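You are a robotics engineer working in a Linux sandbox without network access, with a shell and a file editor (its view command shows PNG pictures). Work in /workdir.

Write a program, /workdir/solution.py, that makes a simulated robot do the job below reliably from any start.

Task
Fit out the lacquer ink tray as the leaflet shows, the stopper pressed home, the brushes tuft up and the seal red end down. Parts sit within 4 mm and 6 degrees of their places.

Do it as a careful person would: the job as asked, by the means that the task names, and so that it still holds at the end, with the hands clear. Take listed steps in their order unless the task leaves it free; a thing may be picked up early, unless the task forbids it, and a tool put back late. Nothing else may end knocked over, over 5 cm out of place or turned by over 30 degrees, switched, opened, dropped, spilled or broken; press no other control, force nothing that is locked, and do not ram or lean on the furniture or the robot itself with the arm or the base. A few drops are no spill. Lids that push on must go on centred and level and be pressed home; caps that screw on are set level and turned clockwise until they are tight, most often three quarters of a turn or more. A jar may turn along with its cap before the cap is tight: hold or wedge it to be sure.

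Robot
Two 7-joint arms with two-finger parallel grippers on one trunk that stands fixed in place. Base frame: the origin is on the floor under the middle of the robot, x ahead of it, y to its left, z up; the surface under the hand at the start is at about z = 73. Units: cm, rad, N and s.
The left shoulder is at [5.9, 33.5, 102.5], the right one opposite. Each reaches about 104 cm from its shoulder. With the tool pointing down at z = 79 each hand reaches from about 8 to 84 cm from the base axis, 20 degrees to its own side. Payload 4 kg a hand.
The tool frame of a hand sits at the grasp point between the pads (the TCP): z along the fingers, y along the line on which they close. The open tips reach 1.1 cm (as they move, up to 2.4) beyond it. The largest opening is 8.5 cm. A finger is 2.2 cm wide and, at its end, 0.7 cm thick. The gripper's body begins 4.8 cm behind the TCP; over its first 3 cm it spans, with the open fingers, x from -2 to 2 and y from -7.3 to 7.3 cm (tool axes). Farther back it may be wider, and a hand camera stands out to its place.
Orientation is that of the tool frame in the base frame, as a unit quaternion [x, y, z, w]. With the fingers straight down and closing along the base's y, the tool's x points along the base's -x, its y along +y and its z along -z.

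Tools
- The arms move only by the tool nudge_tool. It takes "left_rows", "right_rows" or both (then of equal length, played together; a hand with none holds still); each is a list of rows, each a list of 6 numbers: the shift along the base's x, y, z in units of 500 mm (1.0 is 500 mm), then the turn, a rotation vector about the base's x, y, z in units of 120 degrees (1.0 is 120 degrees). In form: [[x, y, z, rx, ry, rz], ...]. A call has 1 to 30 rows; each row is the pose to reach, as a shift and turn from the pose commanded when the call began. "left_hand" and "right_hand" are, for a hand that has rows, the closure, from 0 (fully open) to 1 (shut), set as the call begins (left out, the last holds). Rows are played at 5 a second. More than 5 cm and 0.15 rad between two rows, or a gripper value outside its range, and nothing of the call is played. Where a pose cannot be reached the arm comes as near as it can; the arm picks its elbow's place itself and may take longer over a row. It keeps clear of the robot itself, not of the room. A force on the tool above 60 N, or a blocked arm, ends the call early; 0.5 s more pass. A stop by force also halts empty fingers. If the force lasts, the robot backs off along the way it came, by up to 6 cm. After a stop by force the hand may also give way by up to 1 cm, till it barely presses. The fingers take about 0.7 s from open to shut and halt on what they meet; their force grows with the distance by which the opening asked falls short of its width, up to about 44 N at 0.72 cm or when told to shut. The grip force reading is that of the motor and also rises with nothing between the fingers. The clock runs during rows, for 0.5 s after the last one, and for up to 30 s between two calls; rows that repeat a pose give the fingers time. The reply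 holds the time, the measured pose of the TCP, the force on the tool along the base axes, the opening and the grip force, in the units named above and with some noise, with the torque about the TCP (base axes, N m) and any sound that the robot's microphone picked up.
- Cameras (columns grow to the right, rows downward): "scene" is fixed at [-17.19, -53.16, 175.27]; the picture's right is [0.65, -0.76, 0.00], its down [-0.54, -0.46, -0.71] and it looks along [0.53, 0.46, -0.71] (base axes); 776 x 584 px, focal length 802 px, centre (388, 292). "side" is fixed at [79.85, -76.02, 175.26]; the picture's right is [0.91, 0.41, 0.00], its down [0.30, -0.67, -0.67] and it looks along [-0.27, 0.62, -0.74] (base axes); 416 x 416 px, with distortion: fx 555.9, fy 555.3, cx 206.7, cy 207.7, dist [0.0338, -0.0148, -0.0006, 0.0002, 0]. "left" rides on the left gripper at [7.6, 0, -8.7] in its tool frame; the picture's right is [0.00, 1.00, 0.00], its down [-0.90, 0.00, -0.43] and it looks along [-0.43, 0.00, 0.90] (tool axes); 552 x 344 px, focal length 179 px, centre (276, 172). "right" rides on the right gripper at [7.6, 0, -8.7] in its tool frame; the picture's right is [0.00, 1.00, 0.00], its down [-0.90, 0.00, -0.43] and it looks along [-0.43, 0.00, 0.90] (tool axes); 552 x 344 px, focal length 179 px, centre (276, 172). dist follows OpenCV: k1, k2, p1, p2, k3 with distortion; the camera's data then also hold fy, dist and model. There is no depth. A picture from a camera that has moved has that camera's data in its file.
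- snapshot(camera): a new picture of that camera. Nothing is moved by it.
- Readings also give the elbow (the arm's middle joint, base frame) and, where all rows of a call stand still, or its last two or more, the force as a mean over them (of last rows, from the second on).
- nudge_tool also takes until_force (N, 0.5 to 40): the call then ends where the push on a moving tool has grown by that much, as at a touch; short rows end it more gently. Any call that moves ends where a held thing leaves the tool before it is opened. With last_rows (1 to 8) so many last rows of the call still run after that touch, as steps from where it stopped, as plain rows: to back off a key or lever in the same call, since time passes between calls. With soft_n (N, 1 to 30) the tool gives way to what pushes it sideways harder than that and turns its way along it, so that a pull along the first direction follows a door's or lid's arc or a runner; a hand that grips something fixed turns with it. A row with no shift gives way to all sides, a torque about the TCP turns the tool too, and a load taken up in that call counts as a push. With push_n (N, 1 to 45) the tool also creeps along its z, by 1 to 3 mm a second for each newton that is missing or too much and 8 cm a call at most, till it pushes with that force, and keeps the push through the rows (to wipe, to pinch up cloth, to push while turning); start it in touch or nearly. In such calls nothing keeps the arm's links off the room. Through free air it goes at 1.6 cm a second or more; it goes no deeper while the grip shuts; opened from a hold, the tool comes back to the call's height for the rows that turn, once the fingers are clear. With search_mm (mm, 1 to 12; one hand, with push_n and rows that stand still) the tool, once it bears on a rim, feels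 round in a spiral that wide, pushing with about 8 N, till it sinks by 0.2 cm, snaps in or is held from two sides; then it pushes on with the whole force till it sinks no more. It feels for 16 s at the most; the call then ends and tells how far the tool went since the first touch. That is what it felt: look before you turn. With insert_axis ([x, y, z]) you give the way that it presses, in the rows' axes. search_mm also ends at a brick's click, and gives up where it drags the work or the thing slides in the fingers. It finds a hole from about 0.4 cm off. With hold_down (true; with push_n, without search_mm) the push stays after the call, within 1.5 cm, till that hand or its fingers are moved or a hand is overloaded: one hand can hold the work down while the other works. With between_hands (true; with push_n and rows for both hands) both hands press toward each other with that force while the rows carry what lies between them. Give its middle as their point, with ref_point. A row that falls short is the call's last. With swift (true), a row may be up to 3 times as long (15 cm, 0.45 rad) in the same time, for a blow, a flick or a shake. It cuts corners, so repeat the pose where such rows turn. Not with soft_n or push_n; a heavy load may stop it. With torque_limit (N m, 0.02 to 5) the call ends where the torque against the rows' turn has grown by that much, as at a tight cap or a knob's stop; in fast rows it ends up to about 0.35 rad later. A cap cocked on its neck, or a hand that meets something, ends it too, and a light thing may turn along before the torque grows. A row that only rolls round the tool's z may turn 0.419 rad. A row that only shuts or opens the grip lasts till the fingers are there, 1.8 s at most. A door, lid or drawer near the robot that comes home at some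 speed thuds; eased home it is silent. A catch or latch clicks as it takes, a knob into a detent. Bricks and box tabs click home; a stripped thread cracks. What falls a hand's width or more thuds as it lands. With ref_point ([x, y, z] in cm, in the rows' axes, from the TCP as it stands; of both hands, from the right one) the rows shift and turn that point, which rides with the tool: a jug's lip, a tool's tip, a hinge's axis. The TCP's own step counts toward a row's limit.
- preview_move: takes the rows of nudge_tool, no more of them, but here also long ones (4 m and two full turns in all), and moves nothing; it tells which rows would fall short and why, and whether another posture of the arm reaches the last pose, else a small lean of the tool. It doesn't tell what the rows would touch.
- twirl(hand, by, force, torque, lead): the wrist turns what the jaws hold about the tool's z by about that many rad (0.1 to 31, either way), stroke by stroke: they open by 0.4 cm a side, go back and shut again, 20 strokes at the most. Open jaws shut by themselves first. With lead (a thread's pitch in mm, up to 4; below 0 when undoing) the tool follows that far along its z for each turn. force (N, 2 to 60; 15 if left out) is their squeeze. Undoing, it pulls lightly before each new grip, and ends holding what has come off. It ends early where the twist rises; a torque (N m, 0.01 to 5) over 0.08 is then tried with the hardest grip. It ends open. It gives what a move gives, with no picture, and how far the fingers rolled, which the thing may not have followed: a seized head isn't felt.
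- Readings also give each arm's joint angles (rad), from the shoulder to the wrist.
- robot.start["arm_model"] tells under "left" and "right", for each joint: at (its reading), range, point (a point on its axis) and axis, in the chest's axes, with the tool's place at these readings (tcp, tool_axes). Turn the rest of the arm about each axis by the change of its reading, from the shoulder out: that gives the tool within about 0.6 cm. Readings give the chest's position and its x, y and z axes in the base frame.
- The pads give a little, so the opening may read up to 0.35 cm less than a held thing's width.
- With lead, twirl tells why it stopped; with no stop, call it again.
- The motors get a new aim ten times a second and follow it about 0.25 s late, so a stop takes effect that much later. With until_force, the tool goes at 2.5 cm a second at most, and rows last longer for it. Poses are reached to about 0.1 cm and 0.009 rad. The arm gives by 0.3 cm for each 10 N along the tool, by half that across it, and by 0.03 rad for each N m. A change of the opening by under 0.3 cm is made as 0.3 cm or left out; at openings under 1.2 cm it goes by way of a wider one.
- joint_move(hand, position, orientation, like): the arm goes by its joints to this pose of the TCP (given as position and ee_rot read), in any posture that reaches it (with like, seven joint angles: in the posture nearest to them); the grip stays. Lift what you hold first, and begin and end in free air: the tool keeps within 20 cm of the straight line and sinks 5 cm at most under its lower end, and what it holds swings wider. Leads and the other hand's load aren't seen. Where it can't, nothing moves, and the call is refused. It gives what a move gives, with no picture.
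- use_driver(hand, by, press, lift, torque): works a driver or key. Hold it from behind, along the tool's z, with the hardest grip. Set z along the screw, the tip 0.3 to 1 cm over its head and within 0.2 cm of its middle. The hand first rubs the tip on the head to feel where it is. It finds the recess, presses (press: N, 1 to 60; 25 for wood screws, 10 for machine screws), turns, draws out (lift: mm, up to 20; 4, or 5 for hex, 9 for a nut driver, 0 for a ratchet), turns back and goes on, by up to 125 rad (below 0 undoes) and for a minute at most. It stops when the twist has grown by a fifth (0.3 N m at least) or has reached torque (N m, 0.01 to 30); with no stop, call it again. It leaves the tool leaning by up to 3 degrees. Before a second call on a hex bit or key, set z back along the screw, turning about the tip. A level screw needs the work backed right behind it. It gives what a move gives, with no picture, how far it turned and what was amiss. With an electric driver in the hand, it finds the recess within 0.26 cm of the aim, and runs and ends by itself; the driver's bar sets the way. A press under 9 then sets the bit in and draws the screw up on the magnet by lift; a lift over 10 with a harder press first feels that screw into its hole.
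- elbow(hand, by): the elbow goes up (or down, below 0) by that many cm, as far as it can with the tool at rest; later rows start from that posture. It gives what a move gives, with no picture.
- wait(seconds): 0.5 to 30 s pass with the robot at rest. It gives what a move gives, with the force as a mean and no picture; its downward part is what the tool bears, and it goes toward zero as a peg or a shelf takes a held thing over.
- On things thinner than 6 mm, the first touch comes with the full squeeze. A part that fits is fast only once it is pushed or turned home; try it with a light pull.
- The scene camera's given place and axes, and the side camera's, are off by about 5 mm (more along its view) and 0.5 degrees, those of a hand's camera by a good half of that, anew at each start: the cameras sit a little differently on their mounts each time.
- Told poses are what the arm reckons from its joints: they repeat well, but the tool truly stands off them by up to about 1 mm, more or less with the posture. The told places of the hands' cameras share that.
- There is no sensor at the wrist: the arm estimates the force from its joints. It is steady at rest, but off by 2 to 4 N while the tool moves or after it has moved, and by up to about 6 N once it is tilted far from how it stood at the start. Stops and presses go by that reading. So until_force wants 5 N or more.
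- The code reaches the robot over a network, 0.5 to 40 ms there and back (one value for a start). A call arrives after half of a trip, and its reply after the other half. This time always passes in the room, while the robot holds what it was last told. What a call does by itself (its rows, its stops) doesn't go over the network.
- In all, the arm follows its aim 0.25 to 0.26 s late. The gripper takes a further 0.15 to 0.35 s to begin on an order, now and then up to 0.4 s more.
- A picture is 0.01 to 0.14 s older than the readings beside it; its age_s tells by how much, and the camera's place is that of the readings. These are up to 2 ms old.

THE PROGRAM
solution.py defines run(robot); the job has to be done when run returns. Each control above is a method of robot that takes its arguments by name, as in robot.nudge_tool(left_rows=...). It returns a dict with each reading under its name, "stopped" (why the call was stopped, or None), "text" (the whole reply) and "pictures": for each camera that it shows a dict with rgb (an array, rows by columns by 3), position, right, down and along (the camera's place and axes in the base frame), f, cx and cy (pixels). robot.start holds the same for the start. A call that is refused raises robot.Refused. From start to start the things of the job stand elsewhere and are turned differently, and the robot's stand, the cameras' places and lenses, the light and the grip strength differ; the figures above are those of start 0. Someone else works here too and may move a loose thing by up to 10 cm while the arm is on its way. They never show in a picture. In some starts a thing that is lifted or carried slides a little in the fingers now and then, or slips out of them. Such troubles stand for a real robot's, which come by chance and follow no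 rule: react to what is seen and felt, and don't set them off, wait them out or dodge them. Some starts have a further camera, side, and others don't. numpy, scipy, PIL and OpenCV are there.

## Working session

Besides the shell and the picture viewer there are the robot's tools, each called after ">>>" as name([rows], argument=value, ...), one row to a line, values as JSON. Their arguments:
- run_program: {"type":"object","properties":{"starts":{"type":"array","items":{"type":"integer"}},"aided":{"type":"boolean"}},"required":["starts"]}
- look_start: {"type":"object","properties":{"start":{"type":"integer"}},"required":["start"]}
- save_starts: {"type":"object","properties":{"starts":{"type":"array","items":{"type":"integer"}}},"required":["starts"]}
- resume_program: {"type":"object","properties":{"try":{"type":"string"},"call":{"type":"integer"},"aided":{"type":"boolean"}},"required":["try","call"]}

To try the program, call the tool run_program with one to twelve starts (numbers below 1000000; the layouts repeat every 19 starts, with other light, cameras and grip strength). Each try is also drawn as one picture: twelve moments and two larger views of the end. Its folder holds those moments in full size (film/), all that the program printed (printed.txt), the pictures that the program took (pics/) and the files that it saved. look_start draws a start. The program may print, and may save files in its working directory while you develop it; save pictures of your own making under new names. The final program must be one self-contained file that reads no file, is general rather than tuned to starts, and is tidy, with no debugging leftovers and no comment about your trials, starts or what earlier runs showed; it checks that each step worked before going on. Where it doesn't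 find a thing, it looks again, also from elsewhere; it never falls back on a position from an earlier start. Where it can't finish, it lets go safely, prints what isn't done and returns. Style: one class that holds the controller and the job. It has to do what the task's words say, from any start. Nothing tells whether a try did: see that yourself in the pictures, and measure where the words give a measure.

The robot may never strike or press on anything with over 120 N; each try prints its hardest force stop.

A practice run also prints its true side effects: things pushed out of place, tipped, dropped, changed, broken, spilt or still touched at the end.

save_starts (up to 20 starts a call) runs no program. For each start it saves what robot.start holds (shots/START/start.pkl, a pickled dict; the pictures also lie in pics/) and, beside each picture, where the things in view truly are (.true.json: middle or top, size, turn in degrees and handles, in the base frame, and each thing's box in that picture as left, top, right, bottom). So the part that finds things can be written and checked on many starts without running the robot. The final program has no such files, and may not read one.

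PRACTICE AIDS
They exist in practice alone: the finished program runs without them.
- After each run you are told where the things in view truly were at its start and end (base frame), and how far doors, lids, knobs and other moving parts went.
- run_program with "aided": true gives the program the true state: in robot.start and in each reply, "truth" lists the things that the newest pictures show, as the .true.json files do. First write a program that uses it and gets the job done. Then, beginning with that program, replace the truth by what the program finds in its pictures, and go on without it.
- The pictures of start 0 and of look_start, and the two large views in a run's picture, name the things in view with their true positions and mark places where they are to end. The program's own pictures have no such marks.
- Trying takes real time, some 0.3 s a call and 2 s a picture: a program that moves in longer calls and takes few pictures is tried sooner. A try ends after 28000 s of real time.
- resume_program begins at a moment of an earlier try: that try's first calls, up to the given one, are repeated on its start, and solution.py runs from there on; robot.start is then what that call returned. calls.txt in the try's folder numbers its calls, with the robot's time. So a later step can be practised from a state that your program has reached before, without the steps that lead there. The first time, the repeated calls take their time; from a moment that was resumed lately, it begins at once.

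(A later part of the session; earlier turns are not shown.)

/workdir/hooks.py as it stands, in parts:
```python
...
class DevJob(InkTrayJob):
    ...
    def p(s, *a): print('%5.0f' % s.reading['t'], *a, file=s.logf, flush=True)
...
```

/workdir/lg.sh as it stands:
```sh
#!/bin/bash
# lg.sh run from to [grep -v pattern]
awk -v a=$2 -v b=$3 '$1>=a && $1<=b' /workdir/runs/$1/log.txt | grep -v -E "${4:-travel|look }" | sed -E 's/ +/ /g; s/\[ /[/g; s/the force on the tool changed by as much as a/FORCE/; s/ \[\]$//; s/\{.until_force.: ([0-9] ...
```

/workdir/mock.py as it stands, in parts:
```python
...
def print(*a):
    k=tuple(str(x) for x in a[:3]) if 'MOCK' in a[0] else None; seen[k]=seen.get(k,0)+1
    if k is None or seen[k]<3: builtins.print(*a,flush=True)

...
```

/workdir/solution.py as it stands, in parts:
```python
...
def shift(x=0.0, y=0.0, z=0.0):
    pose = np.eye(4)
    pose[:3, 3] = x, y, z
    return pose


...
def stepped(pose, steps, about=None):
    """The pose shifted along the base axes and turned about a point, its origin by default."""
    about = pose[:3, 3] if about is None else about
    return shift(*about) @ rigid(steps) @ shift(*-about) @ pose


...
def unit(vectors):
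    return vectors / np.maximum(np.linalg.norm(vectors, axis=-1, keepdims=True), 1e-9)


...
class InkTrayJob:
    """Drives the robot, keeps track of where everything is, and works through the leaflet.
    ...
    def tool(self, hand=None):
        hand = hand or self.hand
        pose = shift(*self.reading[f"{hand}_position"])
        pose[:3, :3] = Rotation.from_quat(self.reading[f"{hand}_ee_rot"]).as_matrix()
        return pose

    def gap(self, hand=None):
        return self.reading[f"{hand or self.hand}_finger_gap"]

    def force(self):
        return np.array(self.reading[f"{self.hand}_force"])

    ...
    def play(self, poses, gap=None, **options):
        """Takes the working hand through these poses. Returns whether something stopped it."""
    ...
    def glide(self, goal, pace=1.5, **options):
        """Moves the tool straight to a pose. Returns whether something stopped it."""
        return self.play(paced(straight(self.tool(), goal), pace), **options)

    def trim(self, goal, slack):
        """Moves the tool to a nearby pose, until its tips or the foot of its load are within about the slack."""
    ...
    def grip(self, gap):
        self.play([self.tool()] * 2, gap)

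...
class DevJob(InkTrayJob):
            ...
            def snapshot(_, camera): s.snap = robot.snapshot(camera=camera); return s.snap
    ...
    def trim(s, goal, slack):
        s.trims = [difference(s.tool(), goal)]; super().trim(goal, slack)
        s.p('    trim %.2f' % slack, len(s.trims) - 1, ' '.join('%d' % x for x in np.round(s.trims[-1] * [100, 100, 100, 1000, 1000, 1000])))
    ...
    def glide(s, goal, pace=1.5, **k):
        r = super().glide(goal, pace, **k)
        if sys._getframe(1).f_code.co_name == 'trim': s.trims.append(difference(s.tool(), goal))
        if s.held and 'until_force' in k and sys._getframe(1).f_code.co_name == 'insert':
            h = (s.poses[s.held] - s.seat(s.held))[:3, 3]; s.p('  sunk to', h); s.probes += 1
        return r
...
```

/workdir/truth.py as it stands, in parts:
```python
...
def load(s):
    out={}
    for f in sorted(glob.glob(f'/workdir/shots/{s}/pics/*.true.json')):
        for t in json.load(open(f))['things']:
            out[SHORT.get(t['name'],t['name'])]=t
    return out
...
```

>>> run_program(starts=[38,40,45,47,49,51,53,37], aided=true)

```text
start 38: the program ran to its end; ended at 750 s after 434 calls; force stops 0; side effects: none; picture: runs/016_start38/film.png
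truly, at the start (base frame, cm): short divider middle [65.0, 7.0, 74.6], turned -90.0 degrees; long divider middle [69.0, 7.0, 74.6], turned -90.0 degrees; purple inkstone middle [42.8, 23.3, 75.1], turned 104.0 degrees; ink stick rest middle [54.9, 26.5, 75.1], turned -26.0 degrees; vermilion ink stick middle [68.5, 27.2, 74.6], turned -150.0 degrees; copper water dropper middle [60.9, 38.8, 75.6], turned 118.0 degrees; seal paste pot middle [47.0, -19.0, 75.1], turned 77.0 degrees; blue porcelain lid middle [71.9, -19.2, 74.9], turned -88.0 degrees; walnut brush stand middle [50.0, -8.0, 75.7], turned -90.0 degrees; bamboo writing brush middle [65.0, -10.0, 83.8], turned -90.0 degrees; black writing brush middle [65.0, -16.0, 83.0], turned -90.0 degrees; red writing brush middle [65.0, -22.0, 82.1], turned -90.0 degrees; green stone seal middle [57.2, -21.2, 77.0], turned -158.0 degrees; brass stopper middle [69.3, 38.1, 74.6], turned 3.0 degrees; lacquer ink tray middle [51.0, 7.0, 74.9], turned -90.0 degrees; ink kit board middle [55.0, 7.0, 75.0], turned -90.0 degrees
truly, at the end (base frame, cm): short divider middle [53.6, 9.3, 75.2], turned -90.0 degrees; long divider middle [51.1, 9.3, 75.2], turned 0.0 degrees; purple inkstone middle [47.9, 6.2, 75.7], turned -90.0 degrees; ink stick rest middle [47.8, 12.5, 75.7], turned -90.0 degrees; vermilion ink stick middle [47.9, 12.5, 77.1], turned -90.0 degrees; copper water dropper middle [56.7, 6.2, 76.2], turned -92.0 degrees; seal paste pot middle [56.8, 12.6, 75.7], turned 92.0 degrees; blue porcelain lid middle [56.8, 12.5, 77.7], turned -37.0 degrees; walnut brush stand middle [51.0, 0.4, 76.3], turned -90.0 degrees; bamboo writing brush middle [57.3, 0.3, 84.9], turned -90.0 degrees; black writing brush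 middle [53.1, 0.3, 84.1], turned -30.0 degrees; red writing brush middle [48.9, 0.4, 83.2], turned 105.0 degrees; green stone seal middle [44.7, 0.4, 78.5], turned 1.0 degrees; brass stopper middle [56.7, 6.3, 78.4], turned -108.0 degrees; striped cloth middle [56.5, 56.3, 75.7], its own corners [[66.4, 61.1, 74.8], [69.6, 56.6, 74.4], [47.5, 44.5, 73.0], [46.9, 61.4, 73.0]], 29% lying open
The ink tray is fitted out.
7 events, t 749.6 cpu 148

start 40: the program ran to its end; ended at 668 s after 380 calls; force stops 0; side effects: none; picture: runs/016_start40/film.png
truly, at the start (base frame, cm): short divider middle [60.0, 2.0, 74.6], turned -90.0 degrees; long divider middle [57.9, 5.9, 74.6], turned -92.0 degrees; purple inkstone middle [45.9, 16.9, 75.1], turned -73.0 degrees; ink stick rest middle [41.3, 31.7, 75.1], turned 22.0 degrees; vermilion ink stick middle [61.0, 22.1, 75.0], turned 163.0 degrees; copper water dropper middle [51.5, 30.4, 75.6], turned -176.0 degrees; seal paste pot middle [46.7, -19.6, 75.1], turned -6.0 degrees; blue porcelain lid middle [40.7, -29.1, 75.2], turned -32.0 degrees; walnut brush stand middle [45.0, -13.0, 75.7], turned -90.0 degrees; bamboo writing brush middle [60.0, -15.0, 83.8], turned -90.0 degrees; black writing brush middle [60.0, -21.0, 83.0], turned -90.0 degrees; red writing brush middle [60.0, -27.0, 82.1], turned -90.0 degrees; green stone seal middle [65.6, -11.7, 77.0], turned -179.0 degrees; brass stopper middle [62.7, 32.6, 74.6], turned 105.0 degrees; lacquer ink tray middle [46.0, 2.0, 74.9], turned -90.0 degrees; ink kit board middle [50.0, 2.0, 75.0], turned -90.0 degrees
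truly, at the end (base frame, cm): short divider middle [48.6, 4.4, 75.2], turned -90.0 degrees; long divider middle [46.1, 4.4, 75.2], turned 0.0 degrees; purple inkstone middle [42.9, 1.2, 75.7], turned -89.0 degrees; ink stick rest middle [42.8, 7.5, 75.7], turned -90.0 degrees; vermilion ink stick middle [42.9, 7.4, 77.1], turned -90.0 degrees; copper water dropper middle [51.9, 1.1, 76.2], turned -90.0 degrees; seal paste pot middle [51.9, 7.7, 75.7], turned -21.0 degrees; blue porcelain lid middle [51.9, 7.6, 77.7], turned -17.0 degrees; walnut brush stand middle [45.8, -4.6, 76.3], turned -90.0 degrees; bamboo writing brush middle [52.1, -4.6, 84.9], turned -106.0 degrees; black writing brush middle [48.0, -4.6, 84.1], turned -45.0 degrees; red writing brush middle [43.7, -4.6, 83.2], turned -60.0 degrees; green stone seal middle [39.5, -4.6, 78.5], turned 90.0 degrees; brass stopper middle [51.9, 1.2, 78.4], turned 85.0 degrees; striped cloth middle [51.5, 51.3, 75.7], its own corners [[61.4, 56.1, 74.8], [64.6, 51.6, 74.4], [42.5, 39.5, 73.0], [41.9, 56.4, 73.0]], 29% lying open
The ink tray is fitted out.
6 events, t 667.8 cpu 143

start 45: the program ran to its end; ended at 784 s after 479 calls; force stops 0; side effects: none; picture: runs/016_start45/film.png
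truly, at the start (base frame, cm): short divider middle [66.5, -29.4, 74.6], turned -4.0 degrees; long divider middle [79.0, -8.0, 74.6], turned -90.0 degrees; purple inkstone middle [52.8, 9.5, 75.1], turned -75.0 degrees; ink stick rest middle [51.0, 21.5, 75.1], turned 39.0 degrees; vermilion ink stick middle [73.7, 8.2, 75.2], turned -23.0 degrees; copper water dropper middle [65.1, 6.3, 75.6], turned 156.0 degrees; seal paste pot middle [68.1, -39.9, 75.1], turned 107.0 degrees; blue porcelain lid middle [50.6, -40.2, 75.2], turned 140.0 degrees; walnut brush stand middle [60.0, -23.0, 75.7], turned -90.0 degrees; bamboo writing brush middle [75.0, -25.0, 83.8], turned -90.0 degrees; black writing brush middle [75.0, -31.0, 83.0], turned -90.0 degrees; red writing brush middle [75.0, -37.0, 82.1], turned -90.0 degrees; green stone seal middle [56.7, -34.1, 77.0], turned 12.0 degrees; brass stopper middle [62.8, 15.8, 74.6], turned -62.0 degrees; lacquer ink tray middle [61.0, -8.0, 74.9], turned -90.0 degrees; ink kit board middle [65.0, -8.0, 75.0], turned -90.0 degrees
truly, at the end (base frame, cm): short divider middle [63.6, -5.5, 75.2], turned -90.0 degrees; long divider middle [61.2, -5.5, 75.2], turned 0.0 degrees; purple inkstone middle [57.9, -8.7, 75.7], turned -90.0 degrees; ink stick rest middle [57.9, -2.2, 75.7], turned 89.0 degrees; vermilion ink stick middle [57.9, -2.2, 77.1], turned -91.0 degrees; copper water dropper middle [66.8, -8.8, 76.2], turned -91.0 degrees; seal paste pot middle [66.9, -2.3, 75.7], turned -178.0 degrees; blue porcelain lid middle [66.8, -2.4, 77.7], turned -175.0 degrees; walnut brush stand middle [60.8, -14.3, 76.3], turned -90.0 degrees; bamboo writing brush middle [67.2, -14.3, 84.9], turned 90.0 degrees; black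 writing brush middle [63.0, -14.3, 84.1], turned -75.0 degrees; red writing brush middle [59.0, -14.0, 83.3], turned 150.0 degrees; green stone seal middle [54.5, -14.2, 78.5], turned 180.0 degrees; brass stopper middle [66.8, -8.7, 78.4], turned 79.0 degrees; striped cloth middle [66.5, 41.3, 75.7], its own corners [[76.4, 46.1, 74.8], [79.6, 41.6, 74.4], [57.5, 29.5, 73.0], [56.9, 46.4, 73.0]], 29% lying open; cloth box middle [60.0, 76.5, 75.5], turned -90.0 degrees
The ink tray is fitted out.
8 events, t 784.3 cpu 143

start 47: the program ran to its end; ended at 626 s after 367 calls; force stops 0; side effects: none; picture: runs/016_start47/film.png
truly, at the start (base frame, cm): short divider middle [65.0, -3.0, 74.6], turned -90.0 degrees; long divider middle [69.0, -3.0, 74.6], turned -90.0 degrees; purple inkstone middle [40.0, 13.2, 75.1], turned -174.0 degrees; ink stick rest middle [41.4, 26.9, 75.1], turned -169.0 degrees; vermilion ink stick middle [52.7, 13.3, 74.6], turned 23.0 degrees; copper water dropper middle [58.0, 26.0, 75.6], turned -173.0 degrees; seal paste pot middle [70.7, -35.3, 75.1], turned 42.0 degrees; blue porcelain lid middle [55.3, -33.9, 75.2], turned 26.0 degrees; walnut brush stand middle [47.0, -21.1, 75.7], turned 64.0 degrees; bamboo writing brush middle [65.0, -20.0, 83.8], turned -90.0 degrees; black writing brush middle [65.0, -26.0, 83.0], turned -90.0 degrees; red writing brush middle [65.0, -32.0, 82.1], turned -90.0 degrees; green stone seal middle [48.9, -33.5, 77.0], turned -9.0 degrees; brass stopper middle [50.0, 23.6, 74.6], turned -26.0 degrees; lacquer ink tray middle [51.0, -3.0, 74.9], turned -90.0 degrees; ink kit board middle [55.0, -3.0, 75.0], turned -90.0 degrees
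truly, at the end (base frame, cm): short divider middle [53.5, -0.6, 75.2], turned -90.0 degrees; long divider middle [51.1, -0.6, 75.2], turned 0.0 degrees; purple inkstone middle [47.8, -3.8, 75.7], turned -89.0 degrees; ink stick rest middle [47.8, 2.5, 75.7], turned 90.0 degrees; vermilion ink stick middle [47.8, 2.6, 77.1], turned -90.0 degrees; copper water dropper middle [56.7, -4.0, 76.2], turned -89.0 degrees; seal paste pot middle [56.7, 2.6, 75.7], turned -93.0 degrees; blue porcelain lid middle [56.8, 2.6, 77.7], turned 56.0 degrees; walnut brush stand middle [50.9, -9.5, 76.3], turned -90.0 degrees; bamboo writing brush middle [57.2, -9.5, 84.9], turned -105.0 degrees; black writing brush middle [53.0, -9.5, 84.1], turned -75.0 degrees; red writing brush middle [48.8, -9.4, 83.2], turned -61.0 degrees; green stone seal middle [44.7, -9.5, 78.5], turned 90.0 degrees; brass stopper middle [56.7, -3.9, 78.4], turned 62.0 degrees; striped cloth middle [56.5, 46.3, 75.7], its own corners [[66.4, 51.1, 74.8], [69.6, 46.6, 74.4], [47.5, 34.5, 73.0], [46.9, 51.4, 73.0]], 29% lying open; cloth box middle [50.0, 81.5, 75.5], turned -90.0 degrees
The ink tray is fitted out.
0 events, t 626.4 cpu 132

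start 49: the program ran to its end; ended at 789 s after 503 calls; force stops 0; side effects: none; picture: runs/016_start49/film.png
truly, at the start (base frame, cm): short divider middle [55.0, -3.0, 74.6], turned -90.0 degrees; long divider middle [59.0, -3.0, 74.6], turned -90.0 degrees; purple inkstone middle [37.5, 13.5, 75.1], turned -90.0 degrees; ink stick rest middle [38.9, 25.9, 75.1], turned -48.0 degrees; vermilion ink stick middle [51.5, 18.2, 74.6], turned 93.0 degrees; copper water dropper middle [57.9, 28.6, 75.6], turned 98.0 degrees; seal paste pot middle [36.0, -24.7, 75.1], turned 83.0 degrees; blue porcelain lid middle [45.4, -28.0, 75.2], turned 136.0 degrees; walnut brush stand middle [40.0, -18.0, 75.7], turned -90.0 degrees; bamboo writing brush middle [55.0, -20.0, 83.8], turned -90.0 degrees; black writing brush middle [55.0, -26.0, 83.0], turned -90.0 degrees; red writing brush middle [55.0, -32.0, 82.1], turned -90.0 degrees; green stone seal middle [29.1, -32.8, 77.0], turned 79.0 degrees; brass stopper middle [60.5, 13.7, 74.6], turned 5.0 degrees; lacquer ink tray middle [41.0, -3.0, 74.9], turned -90.0 degrees; ink kit board middle [45.0, -3.0, 75.0], turned -90.0 degrees
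truly, at the end (base frame, cm): short divider middle [43.6, -0.5, 75.2], turned -90.0 degrees; long divider middle [41.1, -0.5, 75.2], turned 0.0 degrees; purple inkstone middle [37.8, -3.6, 75.7], turned -90.0 degrees; ink stick rest middle [37.8, 2.6, 75.7], turned -91.0 degrees; vermilion ink stick middle [37.8, 2.6, 77.1], turned -91.0 degrees; copper water dropper middle [46.7, -3.9, 76.2], turned -90.0 degrees; seal paste pot middle [46.9, 2.6, 75.7], turned 97.0 degrees; blue porcelain lid middle [46.9, 2.6, 77.7], turned 152.0 degrees; walnut brush stand middle [41.1, -9.4, 76.3], turned -90.0 degrees; bamboo writing brush middle [47.4, -9.4, 84.9], turned -90.0 degrees; black writing brush middle [43.2, -9.4, 84.1], turned -60.0 degrees; red writing brush middle [39.0, -9.4, 83.2], turned -45.0 degrees; green stone seal middle [34.8, -9.4, 78.5], turned -90.0 degrees; brass stopper middle [46.7, -3.7, 78.4], turned -155.0 degrees; striped cloth middle [46.5, 46.3, 75.7], its own corners [[56.4, 51.1, 74.8], [59.6, 46.6, 74.4], [37.5, 34.5, 73.0], [36.9, 51.4, 73.0]], 29% lying open; cloth box middle [40.0, 81.5, 75.5], turned -90.0 degrees
The ink tray is fitted out.
6 events, t 788.7 cpu 160

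start 51: the program ran to its end; ended at 855 s after 539 calls; force stops 0; side effects: none; picture: runs/016_start51/film.png
truly, at the start (base frame, cm): short divider middle [70.0, -3.0, 74.6], turned -90.0 degrees; long divider middle [74.0, -3.0, 74.6], turned -90.0 degrees; purple inkstone middle [47.1, 14.7, 75.1], turned 93.0 degrees; ink stick rest middle [50.1, 23.9, 75.1], turned 78.0 degrees; vermilion ink stick middle [68.7, 15.5, 75.2], turned 64.0 degrees; copper water dropper middle [62.7, 27.9, 75.6], turned -110.0 degrees; seal paste pot middle [63.9, -36.8, 74.9], turned 171.0 degrees; blue porcelain lid middle [44.5, -27.8, 75.2], turned -81.0 degrees; walnut brush stand middle [49.6, -17.0, 75.7], turned 94.0 degrees; bamboo writing brush middle [70.0, -20.0, 83.8], turned -90.0 degrees; black writing brush middle [70.0, -26.0, 83.0], turned -90.0 degrees; red writing brush middle [70.0, -32.0, 82.1], turned -90.0 degrees; green stone seal middle [62.4, -16.0, 77.0], turned -80.0 degrees; brass stopper middle [79.2, 29.6, 73.7], turned -55.0 degrees; lacquer ink tray middle [56.0, -3.0, 74.9], turned -90.0 degrees; ink kit board middle [60.0, -3.0, 75.0], turned -90.0 degrees
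truly, at the end (base frame, cm): short divider middle [58.3, -0.6, 75.2], turned -90.0 degrees; long divider middle [55.9, -0.6, 75.2], turned 0.0 degrees; purple inkstone middle [52.6, -3.9, 75.7], turned -90.0 degrees; ink stick rest middle [52.6, 2.5, 75.7], turned 90.0 degrees; vermilion ink stick middle [52.5, 2.6, 77.1], turned -89.0 degrees; copper water dropper middle [61.6, -3.8, 76.2], turned -90.0 degrees; seal paste pot middle [61.5, 2.6, 75.7], turned -176.0 degrees; blue porcelain lid middle [61.4, 2.6, 77.7], turned -65.0 degrees; walnut brush stand middle [55.7, -9.5, 76.3], turned -90.0 degrees; bamboo writing brush middle [62.0, -9.5, 84.9], turned -89.0 degrees; black writing brush middle [57.8, -9.4, 84.1], turned -75.0 degrees; red writing brush middle [53.5, -9.6, 83.2], turned 105.0 degrees; green stone seal middle [49.4, -9.5, 78.5], turned 90.0 degrees; brass stopper middle [61.6, -3.6, 78.4], turned 56.0 degrees; striped cloth middle [61.5, 46.3, 75.7], its own corners [[71.4, 51.1, 74.8], [74.6, 46.6, 74.4], [52.5, 34.5, 73.0], [51.9, 51.4, 73.0]], 29% lying open; cloth box middle [55.0, 81.5, 75.5], turned -90.0 degrees
The ink tray is fitted out.
11 events, t 855.0 cpu 152

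start 53: the program ran to its end; ended at 781 s after 433 calls; force stops 0; side effects: none; picture: runs/016_start53/film.png
truly, at the start (base frame, cm): short divider middle [70.0, 7.0, 74.6], turned -90.0 degrees; long divider middle [74.0, 7.0, 74.6], turned -90.0 degrees; purple inkstone middle [49.2, 23.3, 75.1], turned 11.0 degrees; ink stick rest middle [47.3, 34.1, 75.1], turned 85.0 degrees; vermilion ink stick middle [76.1, 35.8, 74.7], turned -27.0 degrees; copper water dropper middle [67.0, 35.7, 75.6], turned 76.0 degrees; seal paste pot middle [65.4, -14.9, 75.1], turned 85.0 degrees; blue porcelain lid middle [52.2, -24.7, 75.2], turned 2.0 degrees; walnut brush stand middle [55.0, -8.0, 75.7], turned -90.0 degrees; bamboo writing brush middle [70.0, -10.0, 83.8], turned -90.0 degrees; black writing brush middle [70.0, -16.0, 83.0], turned -90.0 degrees; red writing brush middle [70.0, -22.0, 82.1], turned -90.0 degrees; green stone seal middle [42.8, -12.0, 76.1], turned 126.0 degrees; brass stopper middle [65.3, 27.2, 74.6], turned 152.0 degrees; lacquer ink tray middle [56.0, 7.0, 74.9], turned -90.0 degrees; ink kit board middle [60.0, 7.0, 75.0], turned -90.0 degrees
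truly, at the end (base frame, cm): short divider middle [58.5, 9.4, 75.2], turned -90.0 degrees; long divider middle [56.1, 9.4, 75.2], turned 0.0 degrees; purple inkstone middle [52.8, 6.2, 75.7], turned -90.0 degrees; ink stick rest middle [52.7, 12.6, 75.7], turned 90.0 degrees; vermilion ink stick middle [52.6, 12.6, 77.1], turned -90.0 degrees; copper water dropper middle [61.7, 6.1, 76.2], turned -89.0 degrees; seal paste pot middle [61.8, 12.5, 75.7], turned -64.0 degrees; blue porcelain lid middle [61.8, 12.5, 77.7], turned 62.0 degrees; walnut brush stand middle [56.0, 0.6, 76.3], turned -90.0 degrees; bamboo writing brush middle [62.3, 0.6, 84.9], turned -45.0 degrees; black writing brush middle [58.0, 0.6, 84.1], turned -75.0 degrees; red writing brush middle [53.9, 0.6, 83.2], turned 90.0 degrees; green stone seal middle [49.7, 0.6, 78.5], turned -179.0 degrees; brass stopper middle [61.7, 6.3, 78.4], turned -128.0 degrees; striped cloth middle [61.5, 56.3, 75.7], its own corners [[71.4, 61.1, 74.8], [74.6, 56.6, 74.4], [52.5, 44.5, 73.0], [51.9, 61.4, 73.0]], 29% lying open
The ink tray is fitted out.
20 events, t 780.5 cpu 149

start 37: the program ran to its end; ended at 962 s after 564 calls; force stops 0; side effects: none; picture: runs/016_start37/film.png
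truly, at the start (base frame, cm): short divider middle [70.0, 2.0, 74.6], turned -90.0 degrees; long divider middle [74.0, 2.0, 74.6], turned -90.0 degrees; purple inkstone middle [45.6, 19.8, 75.1], turned 91.0 degrees; ink stick rest middle [50.2, 29.5, 75.1], turned -72.0 degrees; vermilion ink stick middle [66.8, 22.4, 75.0], turned 118.0 degrees; copper water dropper middle [67.0, 30.5, 75.6], turned -46.0 degrees; seal paste pot middle [53.1, -27.0, 75.1], turned 106.0 degrees; blue porcelain lid middle [62.2, -26.4, 75.2], turned 10.0 degrees; walnut brush stand middle [55.0, -13.0, 75.7], turned -90.0 degrees; bamboo writing brush middle [70.0, -15.0, 83.8], turned -90.0 degrees; black writing brush middle [70.0, -21.0, 83.0], turned -90.0 degrees; red writing brush middle [70.0, -27.0, 82.1], turned -90.0 degrees; green stone seal middle [45.2, -25.9, 77.0], turned 1.0 degrees; brass stopper middle [44.2, 14.6, 74.6], turned -157.0 degrees; lacquer ink tray middle [56.0, 2.0, 74.9], turned -90.0 degrees; ink kit board middle [60.0, 2.0, 75.0], turned -90.0 degrees
truly, at the end (base frame, cm): short divider middle [58.6, 4.4, 75.2], turned -90.0 degrees; long divider middle [56.1, 4.3, 75.2], turned 0.0 degrees; purple inkstone middle [52.9, 1.1, 75.7], turned -90.0 degrees; ink stick rest middle [52.9, 7.5, 75.7], turned -90.0 degrees; vermilion ink stick middle [52.8, 7.4, 77.1], turned -90.0 degrees; copper water dropper middle [61.8, 1.1, 76.2], turned -89.0 degrees; seal paste pot middle [61.7, 7.4, 75.7], turned 42.0 degrees; blue porcelain lid middle [61.7, 7.5, 77.7], turned 56.0 degrees; walnut brush stand middle [56.0, -4.5, 76.3], turned -90.0 degrees; bamboo writing brush middle [62.3, -4.5, 84.9], turned -90.0 degrees; black writing brush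 middle [58.1, -4.5, 84.1], turned -110.0 degrees; red writing brush middle [53.9, -4.5, 83.2], turned -75.0 degrees; green stone seal middle [49.7, -4.4, 78.5], turned 90.0 degrees; brass stopper middle [61.8, 1.2, 78.4], turned -127.0 degrees; striped cloth middle [61.5, 51.3, 75.7], its own corners [[71.4, 56.1, 74.8], [74.6, 51.6, 74.4], [52.5, 39.5, 73.0], [51.9, 56.4, 73.0]], 29% lying open
The ink tray is fitted out.
18 events, t 962.2 cpu 196
```

```bash
cd /workdir && ls runs/016_start45 runs/016_start45/film && for s in 38 40 45 49 51 53 37; do echo "== $s"; cat runs/016_start$s/events.txt | cut -c1-90 | tr '\n' ';' | sed 's/  */ /g'; echo; done
```

```text
runs/016_start45:
calls.txt
events.txt
film
film.png
log.txt
pics
printed.txt
solution.py
states.pkl

runs/016_start45/film:
00_0s.png
01_26s.png
02_93s.png
03_117s.png
04_150s.png
05_188s.png
06_254s.png
07_319s.png
08_398s.png
09_492s.png
10_642s.png
11_784s.png
== 38
230 FAIL pot the fingers met something on their way down;315 no sweep lid held ;315 no sweep lid held ;359 set down stopper;556 slid black brush [ 0.22 -0.02 0.43] -1.2;571 probes black brush 2;664 unseated lid;
== 40
306 set down stopper;312 FAIL stopper it slipped from the fingers;313 search stopper 0;441 no sweep bamboo brush ;475 slid bamboo brush [ 0.15 -0.02 0.17] -0.8;496 probes bamboo brush 3;
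== 45
182 probes long divider 8;374 slid stopper [ 0.07 -0.03 0.09] 0.5;385 probes stopper 2;500 no sweep bamboo brush ;553 probes bamboo brush 2;592 unseated black brush;734 unseated red brush;743 unseated red brush;
== 49
312 set down stopper;508 probes stand 12;508 FAIL stand it does not go in;509 set down stand;514 search tray 0;620 probes bamboo brush 4;
== 51
184 probes long divider 12;184 FAIL long divider it does not go in;185 set down long divider;195 search tray 0;254 probes long divider 2;285 slid inkstone [-0.03 -0.01 0.48] -0.6;455 set down stopper;804 unseated red brush;809 unseated red brush;825 slid red brush [0.11 0. 0.21] -0.9;839 probes red brush 2;
== 53
124 FAIL long divider it slipped from the fingers;127 search long divider 0;158 pass long divider;465 set down ink stick;711 no sweep dropper ;722 no sweep dropper ;722 FAIL dropper the arm does not get there;723 no sweep dropper ;725 no sweep dropper ;725 FAIL dropper the arm does not get there;727 no sweep dropper ;729 no sweep dropper ;729 FAIL dropper the arm does not get there;730 no sweep dropper ;732 no sweep dropper ;732 FAIL dropper the arm does not get there;734 no sweep dropper ;736 no sweep dropper ;736 FAIL dropper the arm does not get there;737 GAVE UP dropper;
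== 37
266 slid dropper [0.02 0.03 0.39] -0.7;326 FAIL stopper it slipped from the fingers;327 search stopper 0;356 set down stopper;500 no sweep bamboo brush ;580 slid black brush [0.2 0. 0.35] -0.2;592 probes black brush 2;702 unseated black brush;708 unseated black brush;746 slid black brush [ 0.23 -0.02 0.24] -0.1;800 slid black brush [-0.04 -0. -0. ] -0.8;819 probes black brush 12;819 FAIL black brush it does not go in;820 set down black brush;831 search tray 0;871 search stand 0;935 slid black brush [0.15 0.02 0.17] -0.9;946 unseated black brush;
```

```bash
cd /workdir && W=175 ./lg.sh 016_start45 556 784 "travel|look |trim|resolve| seat " | sed -E 's/ yaw 0.0//; s/the force on the tool.*/FORCE/' | grep -v -E "attempt (lid|dropper|stopper|ink|inkstone)|seated (lid|dropper|stopper|ink)" | head -70
```

```text
 557 track black brush True [0.68 0.65 0.68 0.65 0.65] err [-0.04 -0.08 -0.02] tilt 0.1/0
 570 track black brush True [0.62 0.56 0.62 0.56 0.56] err [0.02 0.04 -0.04] tilt 0.0/0
 570 take black brush right cost 1.4 lean 30 gap 2.6 grasp [-0.7 0. 8.97] [0.5 0. -0.87] err [0.02 0.04 -0.04] tilt 0.0/0
 574 nudge r u8 [74.83 -30.33 83.18] F [4.5, 1.8, -0.2] gap 2.64 0.0
 576 held 0.95 30.8 [3.1, 1.2, 1.0]
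 582 load [] [-0.02 0. 0.01] [0. -1.94 -0. ] err [-0.09 0.08 -0.03] tilt 1.6/1
 583 load [] [-0.01 0. 0.01] [0.02 -1.63 -0.01] err [-0.14 0.14 -0.01] tilt 0.1/2
 589 nudge r u6 [62.68 -13.9 84.33] F [4.3, 1.8, 0.5] gap 0.95 30.5 FORCE
 589 sunk to [-0.05 -0.03 -0.04]
 592 seated black brush False [0.39 0.57] misfit 0.27 err [-0.41 0.35 -0.01] tilt 0.1/4
 592 !! unseated black brush
 592 === attempt black brush
 602 track black brush True [0.22 0.4 0.33 0.4 0.4 ] err [-0.01 0.01 -0.02] tilt 3.5/4
 609 track black brush True [0.59 0.44 0.58 0.44 0.44] err [-0.02 0.06 -0.02] tilt 3.9/4
 609 take black brush right cost 1.6 lean 47 gap 2.6 grasp [-1. 0. 7.2] [0.71 0. -0.71] err [-0.02 0.06 -0.02] tilt 3.9/4
 614 nudge r u8 [63.03 -15.6 82.59] F [2.2, 0.3, -1.1] gap 2.57 0.0
 617 held 1.0 30.6 [0.7, 0.6, -1.7]
 620 load [] [-0.01 0.01 0.01] [-0.04 -0.83 0.04] err [0.02 0.04 -0.05] tilt 0.9/0
 621 load [] [0.01 0.02 0.01] [-0.1 0.21 0.11] err [0.06 0.04 -0.02] tilt 0.4/0
 630 nudge r u6 [62.78 -15.39 82.58] F [0.7, 0.2, 0.0] gap 1.0 30.8 FORCE
 630 sunk to [0.04 -0.04 -0.09]
 633 seated black brush True [0.47 0.47] misfit 0.23 err [-0. 0.01 -0.01] tilt 0.3/0
 633 === attempt red brush
 638 track red brush True [0.73 0.73 0.74 0.73 0.73] err [0.02 0.02 0.04] tilt 0.0/0
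 642 track red brush True [0.7 0.59 0.7 0.59 0.59] err [0.01 0.02 0.05] tilt 0.0/0
 642 take red brush right cost 1.4 lean 30 gap 2.4000000000000004 grasp [-0.7 0. 7.66] [0.5 0. -0.87] err [0.01 0.02 0.05] tilt 0.0/0
 645 nudge r u8 [74.82 -37.69 81.93] F [2.1, 0.9, -0.3] gap 2.45 0.1
 648 held 0.77 30.7 [1.7, 1.0, -2.0]
 660 load [] [0.01 0.01 0.01] [-0.05 0.32 0.03] err [0.03 -0.02 0.03] tilt 0.5/0
 661 load [] [0.01 0.01 0.01] [-0.05 0.41 0.03] err [0.08 -0.07 -0.04] tilt 0.2/1
 665 nudge r u6 [58.41 -13.69 83.03] F [3.2, 1.9, 0.0] gap 0.77 30.8 FORCE
 665 sunk to [-0.01 0.01 -0.03]
 668 seated red brush True [0.63 0.59] misfit 0.26 err [-0.24 0.3 -0.03] tilt 0.6/3
 668 === attempt seal
 675 track seal True [0.78 0.78 0.78 0.78 0.78] err [0.01 0.04 -0. ] yaw 2.2 tilt 0.1/0
 679 track seal True [0.74 0.75 0.74 0.75 0.75] err [-0.01 -0.01 -0.02] yaw -1.3 tilt 0.0/0
 679 take seal right cost 1.8 lean 15 gap 3.2 grasp [-0.98 0. 5.62] [0.26 0. -0.97] err [-0.01 -0.01 -0.02] yaw -1.3 tilt 0.0/0
 684 nudge r u8 [57.63 -33.95 79.48] F [1.4, 0.5, -1.4] gap 3.16 0.1
 686 held 1.6 31.3 [2.6, 0.4, -1.7]
 695 load [] [0.03 0.02 0.01] [-0.07 -0.91 0.02] err [-0.01 -0.02 -0.05] yaw 0.3 tilt 0.9/0
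 696 load [] [0.05 0.02 0.04] [-0.05 -1.12 0.02] err [-0.06 0.01 -0.07] yaw -0.2 tilt 0.5/1
 701 nudge r u6 [53.63 -14.28 81.03] F [2.7, 2.3, -0.1] gap 1.6 30.8 FORCE
 701 sunk to [-0.03 0.09 -0.06]
 704 seated seal True [0.8 0.8] misfit 0.33 err [-0.13 -0.02 0.08] yaw -0.1 tilt 0.1/0
 726 === attempt bamboo brush
 730 seated bamboo brush True [0.3 0.22] misfit 0.18 err [0.08 -0.06 0.1 ] tilt 0.1/0
 730 === attempt black brush
 732 seated black brush True [0.35 0.4 ] misfit 0.08 err [-0.12 -0. 0.03] tilt 0.1/0
 732 === attempt red brush
 734 seated red brush False [0.17 0.57] misfit 0.26 err [-0.18 0.3 0.07] tilt 0.6/4
 734 !! unseated red brush
 743 track red brush True [0.75 0.74 0.75 0.74 0.74] err [0.01 -0.05 0.09] tilt 4.1/4
 743 seated red brush False [0.59 0.75] misfit 1.13 err [0.01 -0.05 0.09] tilt 4.1/4
 743 !! unseated red brush
 747 track red brush True [0.62 0.61 0.69 0.61 0.61] err [0. -0.04 0.09] tilt 4.2/4
 747 take red brush left cost 1.2 lean 27 gap 2.4000000000000004 grasp [-0.7 0. 7.66] [0.5 0. -0.87] err [0. -0.04 0.09] tilt 4.2/4
 754 nudge l u8 [58.29 -14.57 83.18] F [-0.1, -3.7, 1.4] gap 2.4 0.0
 757 held 0.77 30.6 [0.7, -3.3, -2.4]
 760 load [] [-0.01 -0.01 -0. ] [-0.04 -0.59 0.02] err [-0.04 0.02 0.07] tilt 0.8/0
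 761 load [] [-0.01 0.02 0. ] [-0.08 -0.63 0.05] err [-0.08 0.06 0.09] tilt 0.4/1
 767 nudge l u6 [58.09 -14.4 83.15] F [0.5, -2.4, 3.2] gap 0.77 30.9 FORCE
 767 sunk to [0.02 0.05 0.02]
 770 seated red brush True [0.7 0.7] misfit 0.61 err [-0.24 -0.01 -0.02] tilt 0.6/3
 770 === attempt seal
 780 seated seal True [0.63 0.64] misfit 0.37 err [-0.02 0.03 0.03] yaw -0.5 tilt 0.1/0
```

```bash
cd /workdir && awk '$0~/ 58[3-9]\.| 59[0-2]\./' runs/016_start45/calls.txt | cut -c1-200 | head; head -3 runs/016_start45/calls.txt | cut -c1-200; cat > t_tmp.py <<'E'
import pickle,glob,numpy as np,os
np.set_printoptions(precision=2,suppress=True,linewidth=200)
for d in sorted(glob.glob('/workdir/runs/01[456]*')):
    S=pickle.load(open(d+'/states.pkl','rb')); out=[]
    for k,s in enumerate(S):
        if s['tag']=='move' and 'brush' in s['name']:
            n=s['name']; p=S[k-1]; t=s['truth'][n]; st=s['truth']['stand']; y={'b':6.3,'r':-2.1}[n[0]] if 'black' not in n else 2.1
            hole=np.array(st['centre'][:2])+y*np.array([-np.sin(np.radians(st['yaw'])),np.cos(np.radians(st['yaw']))])
            f=s['tool'][:2,2]/np.linalg.norm(s['tool'][:2,2]); o=np.array(t['centre'][:2])-hole; o0=np.array(p['truth'][n]['centre'][:2])-hole
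            out.append('%s%s %d>%d f%+.1f>%+.1f s%+.1f'%(n[:2],s['hand'][0],p['truth'][n]['tilt'],t['tilt'],o0@f,o@f,np.cross(f,o)))
    print(os.path.basename(d)[2:],' | '.join(out))
E
./py t_tmp.py 2>/dev/null
```

```text
351 584.1 s nudge_tool
352 584.8 s nudge_tool
353 585.5 s nudge_tool
354 586.2 s nudge_tool
355 588.9 s nudge_tool
356 590.2 s nudge_tool
357 591.7 s nudge_tool
358 591.7 s snapshot
1 0.3 s snapshot
2 0.3 s snapshot
3 6.0 s nudge_tool
4_start24 bar 1>0 f-0.1>+0.0 s-0.0 | blr 0>0 f+0.0>-0.1 s+0.0 | rer 0>0 f-0.1>-0.1 s+0.0
4_start27 bar 0>0 f+0.1>-0.1 s+0.1 | blr 1>0 f+0.1>-0.1 s+0.1 | rer 0>0 f+0.0>+0.0 s+0.0
4_start29 bar 1>0 f+0.1>-0.1 s+0.1 | blr 1>0 f+0.1>-0.1 s-0.0 | rer 1>1 f+0.2>-0.1 s-0.0
4_start33 bal 0>0 f+0.1>-0.1 s+0.0 | blr 0>0 f-0.0>-0.1 s+0.0 | rer 1>0 f-0.5>+0.0 s+0.0
4_start35 bal 4>0 f+0.6>-0.0 s+0.1 | bll 1>0 f+0.1>-0.0 s+0.0 | rer 1>0 f+0.2>-0.0 s-0.1
4_start36 bar 1>0 f-0.1>+0.0 s+0.0 | blr 0>0 f-0.3>-0.1 s+0.1 | rer 1>0 f-0.2>-0.1 s+0.0
5_start27 bar 0>0 f+0.1>+0.1 s+0.1 | blr 0>0 f+0.0>+0.0 s+0.0 | rer 0>0 f-0.1>+0.0 s+0.0
5_start35 bar 1>0 f+0.1>+0.0 s+0.0 | blr 0>0 f+0.1>+0.0 s+0.0 | rer 1>0 f+0.0>+0.0 s+0.0
5_start38 bal 1>0 f+0.0>+0.0 s-0.1 | rer 1>0 f-0.1>+0.0 s+0.1
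5_start40 bal 1>0 f+0.0>-0.0 s+0.1 | bll 1>0 f-0.1>+0.0 s+0.0 | rer 0>0 f-0.1>+0.0 s+0.0
5_start41 bar 1>1 f-0.2>+0.1 s+0.1 | blr 1>0 f-0.0>-0.1 s+0.0 | rer 1>0 f-0.0>+0.0 s+0.0
5_start44 bal 0>0 f-0.1>-0.1 s+0.1 | blr 1>4 f+0.2>+0.5 s+0.2 | rer 0>2 f+0.0>-0.0 s+0.1 | bll 1>0 f+0.0>-0.1 s+0.0
6_start37 bal 0>0 f-0.0>-0.1 s-0.0 | blr 1>3 f-0.1>+0.4 s-0.0 | rer 0>1 f+0.1>+0.0 s-0.1 | blr 1>0 f+0.0>+0.0 s+0.0
6_start38 bal 0>0 f-0.1>+0.1 s+0.0 | bll 1>0 f-0.4>-0.1 s+0.1 | rer 0>0 f+0.1>-0.1 s+0.1
6_start40 bal 1>0 f+0.2>+0.0 s+0.0 | bll 0>0 f-0.0>-0.0 s-0.1 | rer 0>2 f+0.0>+0.1 s+0.3
6_start45 bar 1>0 f+0.0>+0.0 s-0.0 | blr 2>4 f+0.1>+0.5 s+0.2 | blr 0>0 f+0.0>-0.1 s-0.0 | rer 1>3 f-0.1>+0.4 s+0.1 | rel 1>3 f+0.1>+0.4 s+0.2
6_start47 bal 1>0 f-0.2>-0.1 s-0.0 | blr 1>0 f-0.2>+0.0 s+0.0 | rer 0>0 f+0.1>+0.0 s+0.0
6_start49 bal 1>0 f+0.3>+0.0 s+0.0 | blr 0>0 f-0.1>+0.0 s+0.0 | rer 0>0 f+0.0>-0.1 s+0.1
6_start51 bal 0>0 f-0.2>+0.0 s+0.0 | blr 0>0 f-0.0>-0.0 s-0.1 | rer 1>3 f+0.0>+0.4 s+0.0 | rel 1>1 f+0.0>-0.1 s-0.0
6_start53 bar 0>1 f-0.0>-0.1 s-0.0 | blr 1>0 f+0.0>-0.1 s-0.1 | rer 1>0 f-0.0>-0.0 s+0.0
```

```bash
cd /workdir && awk '$2>760 && $2<772' runs/016_start45/calls.txt; W=220 ./lg.sh 016_start45 759 768 "resolve| seat "; cat exp_base.py | head -40
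```

```text
464 760.9 s nudge_tool
465 760.9 s snapshot
466 762.5 s nudge_tool
467 763.1 s nudge_tool
468 763.9 s nudge_tool
469 764.5 s nudge_tool
470 767.0 s nudge_tool
471 768.3 s nudge_tool
472 770.0 s nudge_tool
473 770.0 s snapshot
474 771.6 s nudge_tool
 760 travel l [57.99 -14.51 88.33] [0.48 0.12 -0.87] miss [0.01 0.03 0.12] [0. 4. -0.] q [0.8 0.98 -0.37 1. 0.89 1.16 1.55] [0.92 1.18 1.54] c 0.0
 760 look 109 insert l
 760 load [] [-0.01 -0.01 -0. ] [-0.04 -0.59 0.02] err [-0.04 0.02 0.07] yaw 0.0 tilt 0.8/0
 761 trim 0.16 1 -1 -7 -9 -4 -2 0
 761 look 110 insert l
 761 load [] [-0.01 0.02 0. ] [-0.08 -0.63 0.05] err [-0.08 0.06 0.09] yaw 0.0 tilt 0.4/1
 764 trim 0.06 4 3 -3 -9 1 7 3
 767 nudge l u6 [58.09 -14.4 83.15] F [0.5, -2.4, 3.2] gap 0.77 30.9 the force on the tool changed by as much as w
 767 sunk to [0.02 0.05 0.02]
import pickle
SHORT={'short divider':'short','long divider':'long','purple inkstone':'stone','ink stick rest':'rest','vermilion ink stick':'stick','copper water dropper':'dropper','seal paste pot':'pot','blue porcelain lid':'lid','walnut brush stand':'stand','bamboo writing brush':'bamboo','black writing brush':'black','red writing brush':'red','green stone seal':'seal','brass stopper':'stopper','lacquer ink tray':'tray','ink kit board':'board'}
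np.set_printoptions(precision=2,suppress=True,linewidth=200)
def tipz(gap): return 1.1+np.sqrt(5.71**2-(gap/2-0.49)**2)-4.3
class X:
    def __init__(s,robot):
        s.r=robot; s.last=robot.start; s.views=[]; s.tr={}; s.log=open('log.txt','w'); s.take(robot.start)
        s.aim={h:s.tool(h) for h in SIDE}
    def p(s,*a): print(*a,file=s.log,flush=True)
    def take(s,r):
        for t in r.get('truth') or []: s.tr[SHORT.get(t['name'],t['name'])]=t
        if 'left_position' in r: s.last=r
        return r
    def tool(s,h):
        T=shift(*s.last[h+'_position']); T[:3,:3]=Rotation.from_quat(s.last[h+'_ee_rot']).as_matrix(); return T
    def rep(s,what,h,T):
        d=difference(T,s.tool(h))
        s.p(what,h,'t',s.last['t'],T[:3,3],'err',d[:3],np.round(d[3:]*1000),'F',s.last[h+'_force'],'gap',s.last[h+'_finger_gap'],s.last[h+'_finger_force'],s.last['stopped'])
    def jump(s,h,T):
        J,c=postures(h,T); q=J[c.argmin()]
        try:
            s.take(s.r.joint_move(hand=h,position=T[:3,3].tolist(),orientation=Rotation.from_matrix(T[:3,:3]).as_quat().tolist(),like=q.tolist()))
        except s.r.Refused as e:
            s.p('REFUSED',e,c.min()); return False
        s.aim[h]=T.copy(); s.rep('jump',h,T); s.p('   q',q,np.array(s.last[h+'_joint angles']),round(c.min(),2)); return True
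    def move(s,h,T,step=2.0,gap=None,hold=1,**kw):
        d=difference(s.aim[h],T)
        n=int(min(28,max(1,np.ceil(np.linalg.norm(d[:3])/step),np.ceil(np.linalg.norm(d[3:])/0.12))))
        rows=[(d*min(k,n)/n/([50]*3+[np.radians(120)]*3)).tolist() for k in range(1,n+1+hold)]
        if gap is not None: kw[h+'_hand']=float(np.clip(1-gap/8.52,0,1))
        s.take(s.r.nudge_tool(**{h+'_rows':rows},**kw)); s.rep('move',h,T)
        s.aim[h]=s.tool(h) if s.last['stopped'] or np.linalg.norm(difference(T,s.tool(h))[:3])>0.6 else T.copy()
        return s.last
    def grip(s,h,gap): return s.move(h,s.aim[h],gap=gap,hold=4)
    def snap(s,cam,tag=''):
        r=s.take(s.r.snapshot(camera=cam))
        s.views.append(dict(cam=cam,tag=tag,pic=r['pictures'][cam],truth=r.get('truth'),read={k:v for k,v in s.last.items() if k not in('pictures','truth','text')}))
    def save(s):
        pickle.dump(dict(views=s.views,start=s.r.start),open('views.pkl','wb'))
def top(x,y,z,yaw,pitch=0): return shift(x,y,z)@turn('z',yaw)@turn('y',-pitch)@DOWN
```

```bash
cd /workdir && cat > exp_tip.py <<'E'

np.set_printoptions(precision=2, suppress=True, linewidth=250)
def run(robot):
    j = InkTrayJob.__new__(InkTrayJob); j.robot, j.reading, j.hand, j.held = robot, robot.start, HAND, None
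    log = open('log.txt', 'w'); rng = np.random.default_rng(1)
    def truth():
        T = {t['name']: t for t in robot.snapshot(camera=HAND)['truth']}
        return T[NAME], T['walnut brush stand']
    def state(tag):
        t, s = truth(); hole = np.array(s['centre'][:2]) + (HOLE, 0); o = np.array(t['centre'][:2]) - hole
        print(tag, 'tilt', t['tilt'], 'f %.1f s %.1f z %.1f' % (o @ f, o[1] * f[0] - o[0] * f[1], t['centre'][2]), file=log, end=' | ', flush=True); return t, o, hole
    f = unit(j.tool()[:2, 2]); top = j.tool(); gap = j.gap() + 1.6; home = None
    for variant in VARIANTS:
        print('\n', variant, file=log, end=' ')
        j.glide(shift(z=-(3.6 if home is None else 1.6)) @ top, 0.5, until_force=6.0); a = j.tool(); F = j.force()
        if home is None: home = a
        if variant == 'B': j.glide(shift(z=0.15) @ j.tool())
        if variant == 'D': j.glide(shift(z=0.06) @ j.tool())
        if variant == 'E': j.grip(j.gap() + 0.3)
        b = j.tool(); j.grip(gap); c = j.tool()
        print('F', F, j.force(), 'd', np.round(100 * (c - b)[:3, 3]), file=log, end=' ')
        state('open'); j.glide(shift(z=3.5) @ j.tool()); j.play([j.tool()] * 6)
        t, o, hole = state('up')
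        goal = home
        if t['tilt'] >= 2:
            goal = stepped(home, np.r_[0, 0, 0, np.cross((0, 0, 1), np.r_[unit(o), 0]) * np.radians(t['tilt'])], np.r_[hole, 76.8])
        j.glide(shift(z=0.5) @ goal); j.trim(goal, 0.1); j.grip(0.0); j.glide(shift(z=0.5) @ j.tool())
        top = stepped(shift(z=1.0) @ home, np.r_[rng.normal(0, 0.04, 2), 0, rng.normal(0, 0.01, 2), 0], np.r_[hole, 77.8]); j.glide(top); j.glide(top)
E
cat src/*.py exp_tip.py > solution.py; echo "HAND, NAME, HOLE, VARIANTS = 'left', 'red writing brush', -2.1, 'AABDE' * 5" >> solution.py
```

```text
(no output)
```

>>> resume_program(try="016_start45", call=469, aided=true)

```text
start 45: the program ran to its end; ended at 1092 s after 333 calls; force stops 0; side effects: ink red is still touched; picture: runs/017_start45/film.png
truly, at the start (base frame, cm): short divider middle [66.5, -29.4, 74.6], turned -4.0 degrees; long divider middle [79.0, -8.0, 74.6], turned -90.0 degrees; purple inkstone middle [52.8, 9.5, 75.1], turned -75.0 degrees; ink stick rest middle [51.0, 21.5, 75.1], turned 39.0 degrees; vermilion ink stick middle [73.7, 8.2, 75.2], turned -23.0 degrees; copper water dropper middle [65.1, 6.3, 75.6], turned 156.0 degrees; seal paste pot middle [68.1, -39.9, 75.1], turned 107.0 degrees; blue porcelain lid middle [50.6, -40.2, 75.2], turned 140.0 degrees; walnut brush stand middle [60.0, -23.0, 75.7], turned -90.0 degrees; bamboo writing brush middle [75.0, -25.0, 83.8], turned -90.0 degrees; black writing brush middle [75.0, -31.0, 83.0], turned -90.0 degrees; red writing brush middle [75.0, -37.0, 82.1], turned -90.0 degrees; green stone seal middle [56.7, -34.1, 77.0], turned 12.0 degrees; brass stopper middle [62.8, 15.8, 74.6], turned -62.0 degrees; lacquer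 ink tray middle [61.0, -8.0, 74.9], turned -90.0 degrees; ink kit board middle [65.0, -8.0, 75.0], turned -90.0 degrees
truly, at the end (base frame, cm): short divider middle [63.6, -5.5, 75.2], turned -90.0 degrees; long divider middle [61.2, -5.5, 75.2], turned 0.0 degrees; purple inkstone middle [57.9, -8.7, 75.7], turned -90.0 degrees; ink stick rest middle [57.9, -2.2, 75.7], turned 89.0 degrees; vermilion ink stick middle [57.9, -2.2, 77.1], turned -91.0 degrees; copper water dropper middle [66.8, -8.8, 76.2], turned -91.0 degrees; seal paste pot middle [66.9, -2.3, 75.7], turned -178.0 degrees; blue porcelain lid middle [66.9, -2.4, 77.7], turned -175.0 degrees; walnut brush stand middle [61.2, -14.3, 76.3], turned -90.0 degrees; bamboo writing brush middle [67.5, -14.3, 84.9], turned 90.0 degrees; black writing brush middle [63.3, -14.3, 84.1], turned -75.0 degrees; red writing brush middle [59.0, -14.1, 84.3], turned 148.0 degrees; green stone seal middle [54.8, -14.2, 78.5], turned 180.0 degrees; brass stopper middle [66.8, -8.7, 78.4], turned 79.0 degrees; lacquer ink tray middle [61.1, -7.9, 74.9], turned -90.0 degrees; ink kit board middle [65.0, -8.0, 75.0], turned -90.0 degrees
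```

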